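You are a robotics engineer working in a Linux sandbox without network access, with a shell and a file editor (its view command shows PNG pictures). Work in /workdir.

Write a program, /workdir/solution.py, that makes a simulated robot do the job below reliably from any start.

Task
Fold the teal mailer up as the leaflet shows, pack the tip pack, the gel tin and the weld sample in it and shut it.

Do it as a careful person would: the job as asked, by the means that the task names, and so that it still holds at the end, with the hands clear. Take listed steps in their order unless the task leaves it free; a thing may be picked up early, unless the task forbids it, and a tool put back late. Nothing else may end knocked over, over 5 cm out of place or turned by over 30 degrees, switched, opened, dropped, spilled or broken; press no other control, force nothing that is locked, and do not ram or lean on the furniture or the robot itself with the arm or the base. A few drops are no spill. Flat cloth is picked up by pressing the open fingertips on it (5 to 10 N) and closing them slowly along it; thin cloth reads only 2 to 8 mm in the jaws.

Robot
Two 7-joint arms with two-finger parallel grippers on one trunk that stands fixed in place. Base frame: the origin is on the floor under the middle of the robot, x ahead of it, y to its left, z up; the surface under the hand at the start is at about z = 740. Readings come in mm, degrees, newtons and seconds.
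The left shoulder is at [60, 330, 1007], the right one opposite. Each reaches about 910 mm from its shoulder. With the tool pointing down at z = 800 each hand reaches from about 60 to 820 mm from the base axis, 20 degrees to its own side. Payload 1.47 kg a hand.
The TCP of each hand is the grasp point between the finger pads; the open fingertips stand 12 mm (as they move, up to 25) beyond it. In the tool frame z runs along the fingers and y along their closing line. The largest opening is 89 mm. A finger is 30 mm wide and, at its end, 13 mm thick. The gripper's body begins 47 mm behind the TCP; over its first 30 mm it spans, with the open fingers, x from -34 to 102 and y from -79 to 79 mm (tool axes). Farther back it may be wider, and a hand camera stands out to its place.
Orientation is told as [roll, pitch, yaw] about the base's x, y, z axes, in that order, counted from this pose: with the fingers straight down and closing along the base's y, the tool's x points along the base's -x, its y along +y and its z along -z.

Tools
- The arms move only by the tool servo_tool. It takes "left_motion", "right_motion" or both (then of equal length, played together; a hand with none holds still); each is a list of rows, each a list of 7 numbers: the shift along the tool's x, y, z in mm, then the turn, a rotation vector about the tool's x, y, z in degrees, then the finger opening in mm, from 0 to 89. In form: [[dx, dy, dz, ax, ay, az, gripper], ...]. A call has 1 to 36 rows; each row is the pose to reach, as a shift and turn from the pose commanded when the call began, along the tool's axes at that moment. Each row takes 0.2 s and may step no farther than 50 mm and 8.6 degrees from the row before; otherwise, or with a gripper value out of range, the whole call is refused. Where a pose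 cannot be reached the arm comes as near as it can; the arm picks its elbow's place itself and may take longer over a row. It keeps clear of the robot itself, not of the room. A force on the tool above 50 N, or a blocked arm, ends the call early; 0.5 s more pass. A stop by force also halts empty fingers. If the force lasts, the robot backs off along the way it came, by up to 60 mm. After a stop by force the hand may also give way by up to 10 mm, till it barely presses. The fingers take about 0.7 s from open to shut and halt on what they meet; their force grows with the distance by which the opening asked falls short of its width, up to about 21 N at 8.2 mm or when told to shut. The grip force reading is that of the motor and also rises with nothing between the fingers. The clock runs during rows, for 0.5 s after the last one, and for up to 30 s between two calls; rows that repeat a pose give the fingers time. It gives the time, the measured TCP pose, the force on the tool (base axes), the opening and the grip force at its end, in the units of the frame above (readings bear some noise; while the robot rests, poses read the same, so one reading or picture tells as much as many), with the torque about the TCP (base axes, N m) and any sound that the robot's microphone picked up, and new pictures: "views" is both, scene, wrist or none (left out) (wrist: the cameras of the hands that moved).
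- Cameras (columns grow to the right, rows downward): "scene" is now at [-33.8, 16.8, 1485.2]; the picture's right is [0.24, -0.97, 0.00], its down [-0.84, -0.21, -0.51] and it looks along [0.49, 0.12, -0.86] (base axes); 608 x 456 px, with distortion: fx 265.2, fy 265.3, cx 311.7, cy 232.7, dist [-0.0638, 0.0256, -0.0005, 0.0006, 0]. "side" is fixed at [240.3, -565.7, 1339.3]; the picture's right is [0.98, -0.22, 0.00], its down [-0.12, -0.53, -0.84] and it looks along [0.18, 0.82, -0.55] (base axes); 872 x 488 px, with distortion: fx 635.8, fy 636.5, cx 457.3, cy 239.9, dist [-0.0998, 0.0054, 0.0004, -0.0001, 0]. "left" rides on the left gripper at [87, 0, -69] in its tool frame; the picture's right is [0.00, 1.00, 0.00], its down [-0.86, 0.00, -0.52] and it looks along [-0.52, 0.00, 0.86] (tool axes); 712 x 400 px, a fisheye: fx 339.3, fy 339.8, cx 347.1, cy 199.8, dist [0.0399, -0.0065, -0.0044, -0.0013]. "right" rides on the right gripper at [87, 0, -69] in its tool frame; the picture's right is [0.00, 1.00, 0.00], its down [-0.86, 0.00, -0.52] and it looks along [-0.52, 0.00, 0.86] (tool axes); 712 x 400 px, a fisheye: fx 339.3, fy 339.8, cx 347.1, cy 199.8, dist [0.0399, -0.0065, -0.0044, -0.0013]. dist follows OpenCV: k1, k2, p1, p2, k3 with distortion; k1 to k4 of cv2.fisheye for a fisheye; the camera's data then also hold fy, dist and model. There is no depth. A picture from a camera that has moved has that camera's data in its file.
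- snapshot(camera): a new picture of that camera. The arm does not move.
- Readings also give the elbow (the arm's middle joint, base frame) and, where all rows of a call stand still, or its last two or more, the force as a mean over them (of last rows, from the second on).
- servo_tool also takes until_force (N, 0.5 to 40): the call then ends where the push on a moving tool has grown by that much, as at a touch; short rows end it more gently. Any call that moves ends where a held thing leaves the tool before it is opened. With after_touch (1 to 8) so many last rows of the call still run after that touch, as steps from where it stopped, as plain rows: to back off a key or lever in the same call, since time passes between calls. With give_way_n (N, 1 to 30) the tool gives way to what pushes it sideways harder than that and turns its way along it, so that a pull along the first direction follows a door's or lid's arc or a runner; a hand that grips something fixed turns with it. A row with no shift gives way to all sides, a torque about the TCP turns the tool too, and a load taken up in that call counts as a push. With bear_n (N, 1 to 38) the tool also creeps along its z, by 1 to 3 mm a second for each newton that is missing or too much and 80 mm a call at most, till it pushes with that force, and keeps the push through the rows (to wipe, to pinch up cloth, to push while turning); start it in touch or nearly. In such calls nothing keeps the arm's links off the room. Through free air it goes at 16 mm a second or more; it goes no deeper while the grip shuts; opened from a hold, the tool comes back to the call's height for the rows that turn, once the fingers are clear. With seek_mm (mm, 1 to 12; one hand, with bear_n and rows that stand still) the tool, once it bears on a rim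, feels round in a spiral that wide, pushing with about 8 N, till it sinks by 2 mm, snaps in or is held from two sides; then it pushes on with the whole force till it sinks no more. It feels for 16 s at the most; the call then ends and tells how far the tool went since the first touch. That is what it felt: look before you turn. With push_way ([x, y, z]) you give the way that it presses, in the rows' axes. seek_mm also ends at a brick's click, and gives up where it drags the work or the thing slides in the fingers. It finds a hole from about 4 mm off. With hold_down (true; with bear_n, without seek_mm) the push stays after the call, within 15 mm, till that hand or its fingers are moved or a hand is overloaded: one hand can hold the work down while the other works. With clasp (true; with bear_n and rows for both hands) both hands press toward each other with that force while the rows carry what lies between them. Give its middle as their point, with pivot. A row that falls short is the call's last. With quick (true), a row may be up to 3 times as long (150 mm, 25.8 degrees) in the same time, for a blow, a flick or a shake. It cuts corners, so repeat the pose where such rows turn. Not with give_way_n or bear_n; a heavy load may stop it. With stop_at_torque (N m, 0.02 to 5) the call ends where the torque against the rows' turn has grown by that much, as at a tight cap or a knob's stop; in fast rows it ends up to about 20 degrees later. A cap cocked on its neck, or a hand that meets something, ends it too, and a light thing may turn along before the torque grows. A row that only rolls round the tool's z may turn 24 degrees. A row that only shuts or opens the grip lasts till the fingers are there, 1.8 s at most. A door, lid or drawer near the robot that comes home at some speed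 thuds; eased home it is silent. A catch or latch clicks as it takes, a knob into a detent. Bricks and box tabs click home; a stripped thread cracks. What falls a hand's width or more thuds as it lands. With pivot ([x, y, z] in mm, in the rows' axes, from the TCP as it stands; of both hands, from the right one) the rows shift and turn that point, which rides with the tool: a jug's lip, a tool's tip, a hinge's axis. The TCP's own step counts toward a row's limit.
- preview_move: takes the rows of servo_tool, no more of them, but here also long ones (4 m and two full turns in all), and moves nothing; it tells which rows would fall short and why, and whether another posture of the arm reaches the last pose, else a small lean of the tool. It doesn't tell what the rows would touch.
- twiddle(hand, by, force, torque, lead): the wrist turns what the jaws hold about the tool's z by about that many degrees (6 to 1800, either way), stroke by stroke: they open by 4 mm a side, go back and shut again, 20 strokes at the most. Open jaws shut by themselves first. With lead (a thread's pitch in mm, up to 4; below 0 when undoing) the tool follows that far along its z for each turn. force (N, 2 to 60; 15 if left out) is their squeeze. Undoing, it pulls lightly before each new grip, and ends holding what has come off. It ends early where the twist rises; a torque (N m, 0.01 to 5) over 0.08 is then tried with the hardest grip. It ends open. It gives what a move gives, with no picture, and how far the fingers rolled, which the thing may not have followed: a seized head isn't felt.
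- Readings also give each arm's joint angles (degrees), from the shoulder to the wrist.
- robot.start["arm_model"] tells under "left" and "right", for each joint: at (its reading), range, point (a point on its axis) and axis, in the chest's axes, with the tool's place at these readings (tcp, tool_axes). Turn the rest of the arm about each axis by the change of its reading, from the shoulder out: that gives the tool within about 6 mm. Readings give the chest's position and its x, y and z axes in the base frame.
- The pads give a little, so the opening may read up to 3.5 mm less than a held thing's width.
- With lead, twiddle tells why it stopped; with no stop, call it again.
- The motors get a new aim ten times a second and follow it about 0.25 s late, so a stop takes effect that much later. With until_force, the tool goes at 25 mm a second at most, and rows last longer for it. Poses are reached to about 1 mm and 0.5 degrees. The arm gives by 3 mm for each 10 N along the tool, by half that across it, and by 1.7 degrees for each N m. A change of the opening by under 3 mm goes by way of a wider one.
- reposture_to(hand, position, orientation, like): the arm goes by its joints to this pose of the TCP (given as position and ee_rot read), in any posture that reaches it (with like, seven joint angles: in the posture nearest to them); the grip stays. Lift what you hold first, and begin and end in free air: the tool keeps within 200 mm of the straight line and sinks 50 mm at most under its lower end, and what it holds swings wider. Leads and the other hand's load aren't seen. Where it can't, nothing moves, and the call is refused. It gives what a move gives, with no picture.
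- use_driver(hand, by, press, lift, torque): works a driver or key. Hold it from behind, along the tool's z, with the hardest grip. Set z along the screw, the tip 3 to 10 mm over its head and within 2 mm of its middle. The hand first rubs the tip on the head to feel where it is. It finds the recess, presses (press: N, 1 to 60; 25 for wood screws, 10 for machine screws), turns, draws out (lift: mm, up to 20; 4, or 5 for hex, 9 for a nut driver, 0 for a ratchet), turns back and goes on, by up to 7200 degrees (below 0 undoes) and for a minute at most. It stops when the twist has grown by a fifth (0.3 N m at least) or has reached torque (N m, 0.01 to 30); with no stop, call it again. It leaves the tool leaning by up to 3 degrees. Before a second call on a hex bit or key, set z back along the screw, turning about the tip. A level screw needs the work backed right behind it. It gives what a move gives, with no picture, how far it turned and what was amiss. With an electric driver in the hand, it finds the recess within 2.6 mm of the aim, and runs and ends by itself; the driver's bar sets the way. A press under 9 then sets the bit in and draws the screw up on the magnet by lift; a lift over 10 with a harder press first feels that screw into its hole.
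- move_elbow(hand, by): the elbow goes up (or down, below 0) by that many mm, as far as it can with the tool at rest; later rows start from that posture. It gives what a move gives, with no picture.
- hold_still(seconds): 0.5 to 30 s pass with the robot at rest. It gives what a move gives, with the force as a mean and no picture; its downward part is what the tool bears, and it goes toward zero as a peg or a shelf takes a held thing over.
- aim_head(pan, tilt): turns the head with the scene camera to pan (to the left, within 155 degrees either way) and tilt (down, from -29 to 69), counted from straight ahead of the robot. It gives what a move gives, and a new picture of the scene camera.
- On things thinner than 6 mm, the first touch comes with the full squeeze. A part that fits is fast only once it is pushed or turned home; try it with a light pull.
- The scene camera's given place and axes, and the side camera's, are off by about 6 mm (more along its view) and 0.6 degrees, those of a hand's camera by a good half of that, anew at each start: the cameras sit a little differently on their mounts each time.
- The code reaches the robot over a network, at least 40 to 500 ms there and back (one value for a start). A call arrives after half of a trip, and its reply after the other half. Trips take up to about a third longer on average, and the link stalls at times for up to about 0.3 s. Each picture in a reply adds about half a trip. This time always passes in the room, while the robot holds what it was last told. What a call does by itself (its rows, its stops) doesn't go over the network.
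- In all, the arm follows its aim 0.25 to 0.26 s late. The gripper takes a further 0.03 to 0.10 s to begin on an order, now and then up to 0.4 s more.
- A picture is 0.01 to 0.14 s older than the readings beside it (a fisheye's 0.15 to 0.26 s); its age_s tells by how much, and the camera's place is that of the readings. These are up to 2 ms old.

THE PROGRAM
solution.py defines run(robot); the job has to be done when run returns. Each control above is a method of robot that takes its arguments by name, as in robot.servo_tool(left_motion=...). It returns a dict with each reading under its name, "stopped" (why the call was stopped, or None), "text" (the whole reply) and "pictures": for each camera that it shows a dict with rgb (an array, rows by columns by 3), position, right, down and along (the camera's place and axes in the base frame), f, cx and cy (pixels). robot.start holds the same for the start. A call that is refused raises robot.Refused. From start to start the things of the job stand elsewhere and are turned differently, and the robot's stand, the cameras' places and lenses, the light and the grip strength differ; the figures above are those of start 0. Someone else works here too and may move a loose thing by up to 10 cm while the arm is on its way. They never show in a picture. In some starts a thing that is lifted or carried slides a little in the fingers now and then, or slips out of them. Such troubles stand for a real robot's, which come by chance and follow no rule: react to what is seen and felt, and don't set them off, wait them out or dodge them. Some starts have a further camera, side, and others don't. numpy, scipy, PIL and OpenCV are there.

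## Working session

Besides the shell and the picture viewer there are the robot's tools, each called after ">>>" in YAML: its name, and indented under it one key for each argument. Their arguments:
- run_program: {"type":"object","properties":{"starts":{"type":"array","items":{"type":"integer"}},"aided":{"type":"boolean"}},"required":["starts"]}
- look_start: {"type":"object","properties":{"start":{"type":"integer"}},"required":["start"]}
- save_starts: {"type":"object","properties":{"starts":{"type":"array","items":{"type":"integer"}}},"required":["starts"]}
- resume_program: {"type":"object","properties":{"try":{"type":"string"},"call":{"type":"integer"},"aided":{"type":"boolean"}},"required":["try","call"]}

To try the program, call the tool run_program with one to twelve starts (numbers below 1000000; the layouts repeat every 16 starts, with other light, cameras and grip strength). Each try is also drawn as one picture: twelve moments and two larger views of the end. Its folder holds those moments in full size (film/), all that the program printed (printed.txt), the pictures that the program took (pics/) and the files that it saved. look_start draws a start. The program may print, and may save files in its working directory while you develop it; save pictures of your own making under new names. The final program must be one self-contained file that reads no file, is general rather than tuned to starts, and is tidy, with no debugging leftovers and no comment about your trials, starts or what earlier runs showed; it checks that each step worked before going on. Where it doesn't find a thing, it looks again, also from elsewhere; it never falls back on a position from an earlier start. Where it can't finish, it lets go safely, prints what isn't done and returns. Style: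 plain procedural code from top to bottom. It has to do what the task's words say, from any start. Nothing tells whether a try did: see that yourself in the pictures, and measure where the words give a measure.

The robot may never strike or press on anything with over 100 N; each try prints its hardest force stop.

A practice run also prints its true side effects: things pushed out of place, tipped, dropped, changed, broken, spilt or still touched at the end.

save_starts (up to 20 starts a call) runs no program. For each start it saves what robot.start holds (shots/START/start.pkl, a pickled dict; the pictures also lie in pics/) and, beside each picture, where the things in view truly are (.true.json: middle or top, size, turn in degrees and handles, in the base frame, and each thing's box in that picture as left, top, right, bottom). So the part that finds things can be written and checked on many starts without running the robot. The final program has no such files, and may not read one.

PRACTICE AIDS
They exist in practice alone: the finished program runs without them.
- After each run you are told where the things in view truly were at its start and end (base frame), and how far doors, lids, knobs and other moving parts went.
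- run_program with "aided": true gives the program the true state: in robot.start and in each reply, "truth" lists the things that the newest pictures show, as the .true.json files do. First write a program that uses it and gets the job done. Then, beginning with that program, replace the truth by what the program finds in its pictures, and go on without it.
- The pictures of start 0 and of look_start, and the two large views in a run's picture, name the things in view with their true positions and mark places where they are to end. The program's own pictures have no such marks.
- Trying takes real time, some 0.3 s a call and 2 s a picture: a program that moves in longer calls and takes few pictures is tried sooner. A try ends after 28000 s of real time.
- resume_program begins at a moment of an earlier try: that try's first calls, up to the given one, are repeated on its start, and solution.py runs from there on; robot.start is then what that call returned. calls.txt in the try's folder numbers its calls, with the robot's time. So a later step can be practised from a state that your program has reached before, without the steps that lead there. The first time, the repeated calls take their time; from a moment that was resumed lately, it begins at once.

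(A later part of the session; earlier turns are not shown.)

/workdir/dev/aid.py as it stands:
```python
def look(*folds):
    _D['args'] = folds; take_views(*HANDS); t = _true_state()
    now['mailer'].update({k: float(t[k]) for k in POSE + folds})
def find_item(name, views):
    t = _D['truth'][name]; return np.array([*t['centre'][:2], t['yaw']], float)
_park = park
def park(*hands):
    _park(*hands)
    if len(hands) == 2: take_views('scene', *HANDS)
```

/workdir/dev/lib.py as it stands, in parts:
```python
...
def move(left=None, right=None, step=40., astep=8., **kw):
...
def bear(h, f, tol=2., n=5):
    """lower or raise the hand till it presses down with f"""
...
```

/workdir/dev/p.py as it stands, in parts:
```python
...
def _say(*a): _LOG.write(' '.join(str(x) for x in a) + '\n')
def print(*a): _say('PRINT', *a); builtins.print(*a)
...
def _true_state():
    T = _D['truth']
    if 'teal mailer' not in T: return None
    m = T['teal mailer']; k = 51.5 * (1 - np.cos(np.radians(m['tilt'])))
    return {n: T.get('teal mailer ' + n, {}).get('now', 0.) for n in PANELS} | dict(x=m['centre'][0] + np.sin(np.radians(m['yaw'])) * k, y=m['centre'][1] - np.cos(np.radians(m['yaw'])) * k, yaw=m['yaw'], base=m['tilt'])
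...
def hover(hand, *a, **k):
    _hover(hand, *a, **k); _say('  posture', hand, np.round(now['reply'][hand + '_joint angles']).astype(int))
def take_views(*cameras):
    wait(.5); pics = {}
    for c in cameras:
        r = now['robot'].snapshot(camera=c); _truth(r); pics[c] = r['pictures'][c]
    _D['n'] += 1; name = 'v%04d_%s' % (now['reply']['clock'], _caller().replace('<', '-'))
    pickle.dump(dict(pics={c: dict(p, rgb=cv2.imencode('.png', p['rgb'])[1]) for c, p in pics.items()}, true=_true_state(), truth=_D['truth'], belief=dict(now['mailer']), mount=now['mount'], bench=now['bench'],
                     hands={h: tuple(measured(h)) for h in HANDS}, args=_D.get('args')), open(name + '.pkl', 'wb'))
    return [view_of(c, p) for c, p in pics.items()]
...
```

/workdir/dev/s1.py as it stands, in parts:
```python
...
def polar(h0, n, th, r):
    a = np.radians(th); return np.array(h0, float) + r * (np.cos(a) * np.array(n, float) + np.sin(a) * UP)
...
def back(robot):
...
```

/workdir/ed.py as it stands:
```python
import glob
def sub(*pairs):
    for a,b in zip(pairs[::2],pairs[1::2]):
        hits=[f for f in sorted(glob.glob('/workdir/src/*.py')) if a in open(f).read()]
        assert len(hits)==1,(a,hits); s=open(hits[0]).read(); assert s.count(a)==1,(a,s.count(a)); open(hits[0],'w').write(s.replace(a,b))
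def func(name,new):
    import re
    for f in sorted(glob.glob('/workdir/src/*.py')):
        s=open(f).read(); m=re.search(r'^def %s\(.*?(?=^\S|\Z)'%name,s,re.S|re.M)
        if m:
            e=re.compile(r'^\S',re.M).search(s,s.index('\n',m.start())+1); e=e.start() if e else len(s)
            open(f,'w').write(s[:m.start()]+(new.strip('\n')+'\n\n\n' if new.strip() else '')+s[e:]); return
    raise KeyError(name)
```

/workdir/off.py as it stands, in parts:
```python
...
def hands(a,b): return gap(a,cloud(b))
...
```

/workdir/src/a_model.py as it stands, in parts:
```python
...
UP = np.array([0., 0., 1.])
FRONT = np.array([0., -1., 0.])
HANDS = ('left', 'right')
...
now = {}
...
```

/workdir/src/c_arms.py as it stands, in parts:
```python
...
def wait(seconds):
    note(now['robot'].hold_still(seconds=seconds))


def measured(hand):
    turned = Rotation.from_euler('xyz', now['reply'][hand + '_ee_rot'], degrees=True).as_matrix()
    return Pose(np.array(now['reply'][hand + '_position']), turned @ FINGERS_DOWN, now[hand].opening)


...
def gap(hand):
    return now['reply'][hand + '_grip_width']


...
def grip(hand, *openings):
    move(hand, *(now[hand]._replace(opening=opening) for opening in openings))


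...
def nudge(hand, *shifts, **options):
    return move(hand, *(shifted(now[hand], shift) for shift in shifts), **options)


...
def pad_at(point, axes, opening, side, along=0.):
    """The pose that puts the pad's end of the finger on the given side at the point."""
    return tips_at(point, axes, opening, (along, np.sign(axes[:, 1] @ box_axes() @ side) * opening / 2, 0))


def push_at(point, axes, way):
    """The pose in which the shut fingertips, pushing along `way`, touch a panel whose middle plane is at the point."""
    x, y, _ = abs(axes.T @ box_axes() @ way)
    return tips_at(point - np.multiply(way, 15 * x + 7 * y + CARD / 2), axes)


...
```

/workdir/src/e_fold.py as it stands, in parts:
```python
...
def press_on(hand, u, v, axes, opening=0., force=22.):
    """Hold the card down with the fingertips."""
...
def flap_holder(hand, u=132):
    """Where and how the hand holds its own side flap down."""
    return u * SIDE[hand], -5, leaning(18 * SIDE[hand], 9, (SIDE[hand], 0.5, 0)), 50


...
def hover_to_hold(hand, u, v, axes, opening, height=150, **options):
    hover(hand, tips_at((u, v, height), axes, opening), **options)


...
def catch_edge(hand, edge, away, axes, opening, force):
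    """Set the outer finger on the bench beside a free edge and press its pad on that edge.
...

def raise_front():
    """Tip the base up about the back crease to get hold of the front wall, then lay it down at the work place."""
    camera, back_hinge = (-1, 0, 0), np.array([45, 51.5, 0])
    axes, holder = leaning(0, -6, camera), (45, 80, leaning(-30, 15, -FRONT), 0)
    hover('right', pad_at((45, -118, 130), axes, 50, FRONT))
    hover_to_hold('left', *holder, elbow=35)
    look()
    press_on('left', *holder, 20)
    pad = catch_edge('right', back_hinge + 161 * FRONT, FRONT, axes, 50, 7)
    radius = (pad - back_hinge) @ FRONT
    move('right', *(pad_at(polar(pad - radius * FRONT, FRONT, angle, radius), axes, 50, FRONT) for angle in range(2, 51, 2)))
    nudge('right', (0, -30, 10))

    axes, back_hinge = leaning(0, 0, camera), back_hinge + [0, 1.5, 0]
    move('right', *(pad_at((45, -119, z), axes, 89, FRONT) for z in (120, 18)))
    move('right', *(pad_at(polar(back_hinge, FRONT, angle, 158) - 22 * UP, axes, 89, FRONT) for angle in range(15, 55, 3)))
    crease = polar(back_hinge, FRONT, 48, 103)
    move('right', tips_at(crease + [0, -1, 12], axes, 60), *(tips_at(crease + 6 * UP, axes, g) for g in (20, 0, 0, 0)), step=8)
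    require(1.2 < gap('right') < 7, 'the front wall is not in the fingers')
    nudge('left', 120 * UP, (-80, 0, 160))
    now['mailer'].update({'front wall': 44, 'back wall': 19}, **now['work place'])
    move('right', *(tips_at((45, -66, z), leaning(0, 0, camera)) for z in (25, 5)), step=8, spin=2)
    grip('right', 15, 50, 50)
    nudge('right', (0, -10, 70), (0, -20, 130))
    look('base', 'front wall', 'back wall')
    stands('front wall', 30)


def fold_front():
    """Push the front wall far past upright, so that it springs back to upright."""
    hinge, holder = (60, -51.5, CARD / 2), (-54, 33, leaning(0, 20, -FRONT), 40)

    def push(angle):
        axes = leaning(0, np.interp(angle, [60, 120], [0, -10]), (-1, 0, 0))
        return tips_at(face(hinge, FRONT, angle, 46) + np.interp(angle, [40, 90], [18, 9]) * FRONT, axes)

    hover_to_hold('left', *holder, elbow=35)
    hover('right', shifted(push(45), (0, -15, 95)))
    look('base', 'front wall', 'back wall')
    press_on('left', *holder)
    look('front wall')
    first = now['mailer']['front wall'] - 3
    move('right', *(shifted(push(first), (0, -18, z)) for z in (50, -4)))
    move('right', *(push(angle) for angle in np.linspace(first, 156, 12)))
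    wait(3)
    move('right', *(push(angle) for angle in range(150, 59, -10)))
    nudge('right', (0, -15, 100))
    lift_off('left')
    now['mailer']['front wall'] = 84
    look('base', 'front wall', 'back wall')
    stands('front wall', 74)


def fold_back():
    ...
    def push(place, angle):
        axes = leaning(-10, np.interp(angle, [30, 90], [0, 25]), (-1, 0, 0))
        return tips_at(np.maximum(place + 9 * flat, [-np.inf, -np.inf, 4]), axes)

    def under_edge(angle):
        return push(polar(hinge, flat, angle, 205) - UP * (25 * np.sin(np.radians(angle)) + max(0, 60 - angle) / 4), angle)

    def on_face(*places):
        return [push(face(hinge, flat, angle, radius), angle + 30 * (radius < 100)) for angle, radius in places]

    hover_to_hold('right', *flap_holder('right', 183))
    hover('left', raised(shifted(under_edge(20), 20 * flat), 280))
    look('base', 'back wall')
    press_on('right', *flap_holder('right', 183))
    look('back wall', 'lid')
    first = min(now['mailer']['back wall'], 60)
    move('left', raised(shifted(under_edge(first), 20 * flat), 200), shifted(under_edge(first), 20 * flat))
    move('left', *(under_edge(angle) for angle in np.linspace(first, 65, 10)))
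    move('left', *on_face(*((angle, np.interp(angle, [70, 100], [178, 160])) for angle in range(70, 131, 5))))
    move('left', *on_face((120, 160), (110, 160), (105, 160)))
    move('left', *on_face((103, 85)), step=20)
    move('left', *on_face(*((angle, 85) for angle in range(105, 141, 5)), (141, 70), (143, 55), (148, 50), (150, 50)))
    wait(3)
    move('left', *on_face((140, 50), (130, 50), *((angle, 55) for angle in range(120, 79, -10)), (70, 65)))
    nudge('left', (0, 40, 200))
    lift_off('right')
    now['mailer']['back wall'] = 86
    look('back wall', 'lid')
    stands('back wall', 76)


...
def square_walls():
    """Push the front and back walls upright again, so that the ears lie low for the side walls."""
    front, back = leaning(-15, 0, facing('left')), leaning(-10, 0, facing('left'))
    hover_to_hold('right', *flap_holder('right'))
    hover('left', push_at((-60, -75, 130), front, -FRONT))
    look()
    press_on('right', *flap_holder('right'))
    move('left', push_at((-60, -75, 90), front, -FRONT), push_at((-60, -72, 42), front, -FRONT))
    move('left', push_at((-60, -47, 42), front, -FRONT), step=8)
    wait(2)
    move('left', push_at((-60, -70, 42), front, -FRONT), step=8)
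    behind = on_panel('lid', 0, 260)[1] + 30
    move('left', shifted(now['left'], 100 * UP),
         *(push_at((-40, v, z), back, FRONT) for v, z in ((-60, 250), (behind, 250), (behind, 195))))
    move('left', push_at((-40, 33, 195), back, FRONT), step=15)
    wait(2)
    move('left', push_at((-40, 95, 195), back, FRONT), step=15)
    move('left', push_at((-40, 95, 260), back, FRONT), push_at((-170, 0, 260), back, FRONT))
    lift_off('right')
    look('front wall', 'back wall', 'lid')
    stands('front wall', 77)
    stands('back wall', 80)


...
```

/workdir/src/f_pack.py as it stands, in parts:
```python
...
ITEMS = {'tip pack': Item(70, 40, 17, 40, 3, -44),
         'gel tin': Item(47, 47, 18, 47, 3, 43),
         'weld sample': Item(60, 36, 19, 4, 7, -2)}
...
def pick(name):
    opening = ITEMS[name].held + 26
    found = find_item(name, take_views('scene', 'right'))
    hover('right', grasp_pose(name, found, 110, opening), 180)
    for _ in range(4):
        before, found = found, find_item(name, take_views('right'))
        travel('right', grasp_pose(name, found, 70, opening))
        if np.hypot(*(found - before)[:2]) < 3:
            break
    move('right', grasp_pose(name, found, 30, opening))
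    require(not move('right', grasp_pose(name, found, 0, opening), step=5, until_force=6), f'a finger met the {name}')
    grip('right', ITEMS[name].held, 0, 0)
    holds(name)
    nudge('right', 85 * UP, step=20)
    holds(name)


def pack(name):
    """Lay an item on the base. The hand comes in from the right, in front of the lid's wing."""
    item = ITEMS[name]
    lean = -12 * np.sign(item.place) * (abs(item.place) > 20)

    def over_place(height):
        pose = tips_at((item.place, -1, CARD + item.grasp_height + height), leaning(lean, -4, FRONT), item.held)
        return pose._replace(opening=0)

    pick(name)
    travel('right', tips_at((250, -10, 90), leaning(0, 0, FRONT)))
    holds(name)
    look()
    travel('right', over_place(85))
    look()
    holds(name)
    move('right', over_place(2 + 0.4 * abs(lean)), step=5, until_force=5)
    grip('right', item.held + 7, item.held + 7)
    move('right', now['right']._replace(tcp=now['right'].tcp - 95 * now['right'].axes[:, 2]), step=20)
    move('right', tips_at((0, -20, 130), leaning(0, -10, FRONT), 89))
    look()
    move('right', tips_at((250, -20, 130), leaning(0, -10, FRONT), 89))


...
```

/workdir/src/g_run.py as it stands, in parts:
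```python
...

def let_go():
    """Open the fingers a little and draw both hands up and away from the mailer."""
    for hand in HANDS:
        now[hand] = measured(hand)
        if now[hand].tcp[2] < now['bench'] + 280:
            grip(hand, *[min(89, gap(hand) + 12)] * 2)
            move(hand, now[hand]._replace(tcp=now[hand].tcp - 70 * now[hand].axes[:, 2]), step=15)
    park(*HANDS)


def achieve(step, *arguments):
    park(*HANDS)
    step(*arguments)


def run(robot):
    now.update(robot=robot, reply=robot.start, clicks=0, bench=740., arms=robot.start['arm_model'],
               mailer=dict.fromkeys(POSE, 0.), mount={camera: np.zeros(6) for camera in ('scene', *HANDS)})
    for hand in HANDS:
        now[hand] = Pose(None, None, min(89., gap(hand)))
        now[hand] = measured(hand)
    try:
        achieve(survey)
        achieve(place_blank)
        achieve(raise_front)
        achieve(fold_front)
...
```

```bash
cd /workdir && for r in runs/02[0-9]* runs/03[0-9]*; do cat $r/printed.txt $r/log.txt 2>/dev/null | grep -A4 "^pushed" | cut -c1-210 | sed "s|^|${r:5:3} |"; done | grep -i "back wall\|pushed" | tail -24
```

```text
026 pushed right tip [ 44.6 -27.2  29.6] F [ 2.6 -4.4  2. ] q [ 54  33  16 105 -42  43   8] sw8  
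026      (0.1, 17.0, [-0.04, 0.07, -0.02]) ({'back wall': 19, 'front wall': 135, 'right front ear': -2, 'right outer wall': 1, 'left front ear': -1}, [[363.0, 240.0, 742.0], -90.0, 0])
026 held 99.3 ({'back wall': 19, 'front wall': 135, 'right front ear': -2, 'right outer wall': 1, 'left front ear': -2}, [[363.0, 240.0, 742.0], -90.0, 0])
026      (0.1, 16.4, [0.02, 0.02, 0.03]) ({'back wall': 19, 'front wall': 80, 'right front ear': -1, 'right outer wall': 1}, [[363.0, 240.0, 742.0], -90.0, 0])
026 pushed right tip [ 44.5 -22.7  27.1] F [ 5.3 -5.7  8.8] q [ 53  34  16 105 -43  43   8] sw8  
026      (0.1, 16.7, [-0.08, -0.04, -0.05]) ({'back wall': 19, 'front wall': 140, 'right front ear': -9, 'left front ear': -9}, [[363.0, 240.0, 741.0], -90.0, 0])
026 held 107.0 ({'back wall': 19, 'front wall': 142, 'right front ear': -15, 'left front ear': -15}, [[364.0, 240.0, 741.0], -90.0, 0])
026      (0.1, 17.0, [-0.02, 0.0, -0.02]) ({'back wall': 19, 'front wall': 83, 'right front ear': -1}, [[364.0, 240.0, 742.0], -90.0, 0])
026 pushed right tip [ 45.  -22.3  27. ] F [ 4.4 -5.6  8.6] q [ 53  34  16 105 -43  42   8] sw8  
026      (0.1, 16.8, [-0.06, -0.04, -0.05]) ({'back wall': 19, 'front wall': 140, 'right front ear': -9, 'left front ear': -9}, [[364.0, 240.0, 741.0], -90.0, 0])
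026 held 123.9 ({'back wall': 19, 'front wall': 142, 'right front ear': -17, 'left front ear': -17}, [[364.0, 240.0, 741.0], -90.0, 0])
026      (0.1, 16.7, [0.03, 0.01, -0.01]) ({'back wall': 19, 'front wall': 85, 'right front ear': -5}, [[364.0, 240.0, 742.0], -90.0, 0])
026 pushed left tip [31.  21.6 30.7] F [-0.6  2.2 12.3] q [ 125   -5 -112  147   11   39   95] sw4  
026      (0.0, 16.8, [0.13, 0.07, -0.05]) ({'back wall': 139, 'lid': 7, 'right back ear': -4, 'front wall': 85, 'right front ear': -5, 'tuck flap': 1, 'left back ear': -4}, [[361.0, 242.0, 741.0], -90.0, 0])
026 held 161.6 ({'back wall': 141, 'lid': 7, 'right back ear': -10, 'front wall': 85, 'right front ear': -5, 'tuck flap': 1, 'left back ear': -10}, [[361.0, 242.0, 741.0], -90.0, 0])
026 held {'back wall': 142, 'lid': 7, 'right back ear': -11, 'front wall': 85, 'right front ear': -5, 'tuck flap': 1, 'left back ear': -11} [[361.0, 242.0, 741.0], -90.0, 0]
027 pushed right tip [ 42.6 -28.8  23.5] F [ -0.2 -10.3   4. ] q [ 54  34  16 105 -42  42   8] sw9  
027      (0.0, 15.6, [-0.03, 0.19, -0.01]) ({'front wall': 137, 'back wall': 19, 'right front ear': -4, 'right outer wall': 1, 'left front ear': -4}, [[366.0, 241.0, 743.0], -91.0, 1])
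027 held 90.8 ({'front wall': 138, 'back wall': 19, 'right front ear': -7, 'right outer wall': 1, 'left front ear': -7}, [[367.0, 241.0, 742.0], -90.0, 1])
027      (0.0, 15.3, [0.02, -0.03, -0.02]) ({'back wall': 19, 'front wall': 82, 'right front ear': -1, 'right outer wall': 1, 'left outer wall': 1}, [[367.0, 241.0, 742.0], -90.0, 0])
027 pushed left tip [29.1 20.9 29.9] F [-1.7  3.1 14.5] q [ 139  -20 -127  133   -2   57  107] sw15  
027      (0.0, 16.9, [0.21, 0.19, -0.09]) ({'back wall': 142, 'lid': 2, 'right back ear': -10, 'front wall': 82, 'right front ear': -1, 'tuck flap': -12, 'left back ear': -10}, [[361.0, 243.0, 741.0], -89.0, 0])
027 held 143.0 ({'back wall': 146, 'lid': 2, 'right back ear': -23, 'front wall': 82, 'right front ear': -1, 'left back ear': -23, 'tuck flap': -12}, [[361.0, 243.0, 741.0], -89.0, 0])
027      (0.0, 17.4, [-0.02, -0.03, -0.01]) ({'lid': 1, 'back wall': 86, 'right front ear': -1, 'right back ear': -9, 'tuck flap': -12, 'left back ear': -9}, [[361.0, 243.0, 742.0], -89.0, 0])
```

```bash
cd /workdir && python3 - <<'E'
from ed import *
sub("""    move('right', *(push(angle) for angle in np.linspace(first, 156, 12)))
    wait(3)
""","""    move('right', *(push(angle) for angle in np.linspace(first, 156, 12)))
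    set_crease('right')
""")
sub("""(148, 50), (150, 50)))
    wait(3)
""","""(148, 50), (150, 50)))
    set_crease('left')
""")
sub('''def raise_front():''','''def set_crease(hand):
    """Keep a wall pressed far over for a while, which lessens its spring-back."""
    for _ in range(2):
        bear(hand, 14, 1.5)
        wait(3)


def raise_front():''')
sub("""    look()
    press_on('left', *holder, 20)
    pad = catch_edge('right', back_hinge + 161 * FRONT, FRONT, axes, 50, 7)
    radius = (pad - back_hinge) @ FRONT
    move('right', *(pad_at(polar(pad - radius * FRONT, FRONT, angle, radius), axes, 50, FRONT) for angle in range(2, 51, 2)))
    nudge('right', (0, -30, 10))
""","""    look()
    if now['mailer']['front wall'] > 35:
        return
    press_on('left', *holder, 20)
    if now['mailer']['back wall'] < 7:
        pad = catch_edge('right', back_hinge + 161 * FRONT, FRONT, axes, 50, 7)
        radius = (pad - back_hinge) @ FRONT
        move('right', *(pad_at(polar(pad - radius * FRONT, FRONT, angle, radius), axes, 50, FRONT) for angle in range(2, 51, 2)))
        nudge('right', (0, -30, 10))
""")
sub("""    hover_to_hold('right', *flap_holder('right'))
    hover('left', push_at((-60, -75, 130), front, -FRONT))
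    look()
    press_on('right', *flap_holder('right'))""","""    hover_to_hold('right', *flap_holder('right', 183))
    hover('left', push_at((-60, -75, 130), front, -FRONT))
    look()
    press_on('right', *flap_holder('right', 183))""")
func('let_go','''
def let_go():
    """Set down what is carried, open the fingers a little and draw low hands back along their fingers."""
    for hand in HANDS:
        now[hand] = measured(hand)
        if hand == 'right' and now.pop('carrying', False) and gap(hand) > 2:
            nudge(hand, -(now[hand].tcp[2] - now['bench']) * UP, step=5, until_force=4)
        if now[hand].tcp[2] < now['bench'] + 280:
            grip(hand, *[min(89, gap(hand) + 12)] * 2)
            try:
                move(hand, now[hand]._replace(tcp=now[hand].tcp - 60 * now[hand].axes[:, 2]), step=15)
            except Failed:
                pass
''')
func('achieve','''
def achieve(step, *arguments):
    """Do a step from the parked hands. If it fails, let go, see how things stand and try again."""
    for attempts_left in (2, 1, 0):
        try:
            park(*HANDS)
            return step(*arguments)
        except Failed as trouble:
            print(f'{step.__name__}: {trouble}')
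            let_go()
            if not attempts_left:
                raise
            park(*HANDS)
            look_afresh()
''')
sub("""    grip('right', ITEMS[name].held, 0, 0)
""","""    grip('right', ITEMS[name].held, 0, 0)
    now['carrying'] = True
""")
sub("""    grip('right', item.held + 7, item.held + 7)
""","""    grip('right', item.held + 7, item.held + 7)
    now['carrying'] = False
""")
E
cat >> dev/aid.py <<'E'
def look_afresh():
    take_views('scene', *HANDS); now['mailer'].update({k: float(v) for k, v in _true_state().items()})
_stands = stands
def stands(fold, least, most=180):
    if now['mailer'][fold] < least: _say('WARN', fold, now['mailer'][fold], least)
    _stands(fold, least - 10, most)
E
./mk p.py aid.py
```

```text
(no output)
```

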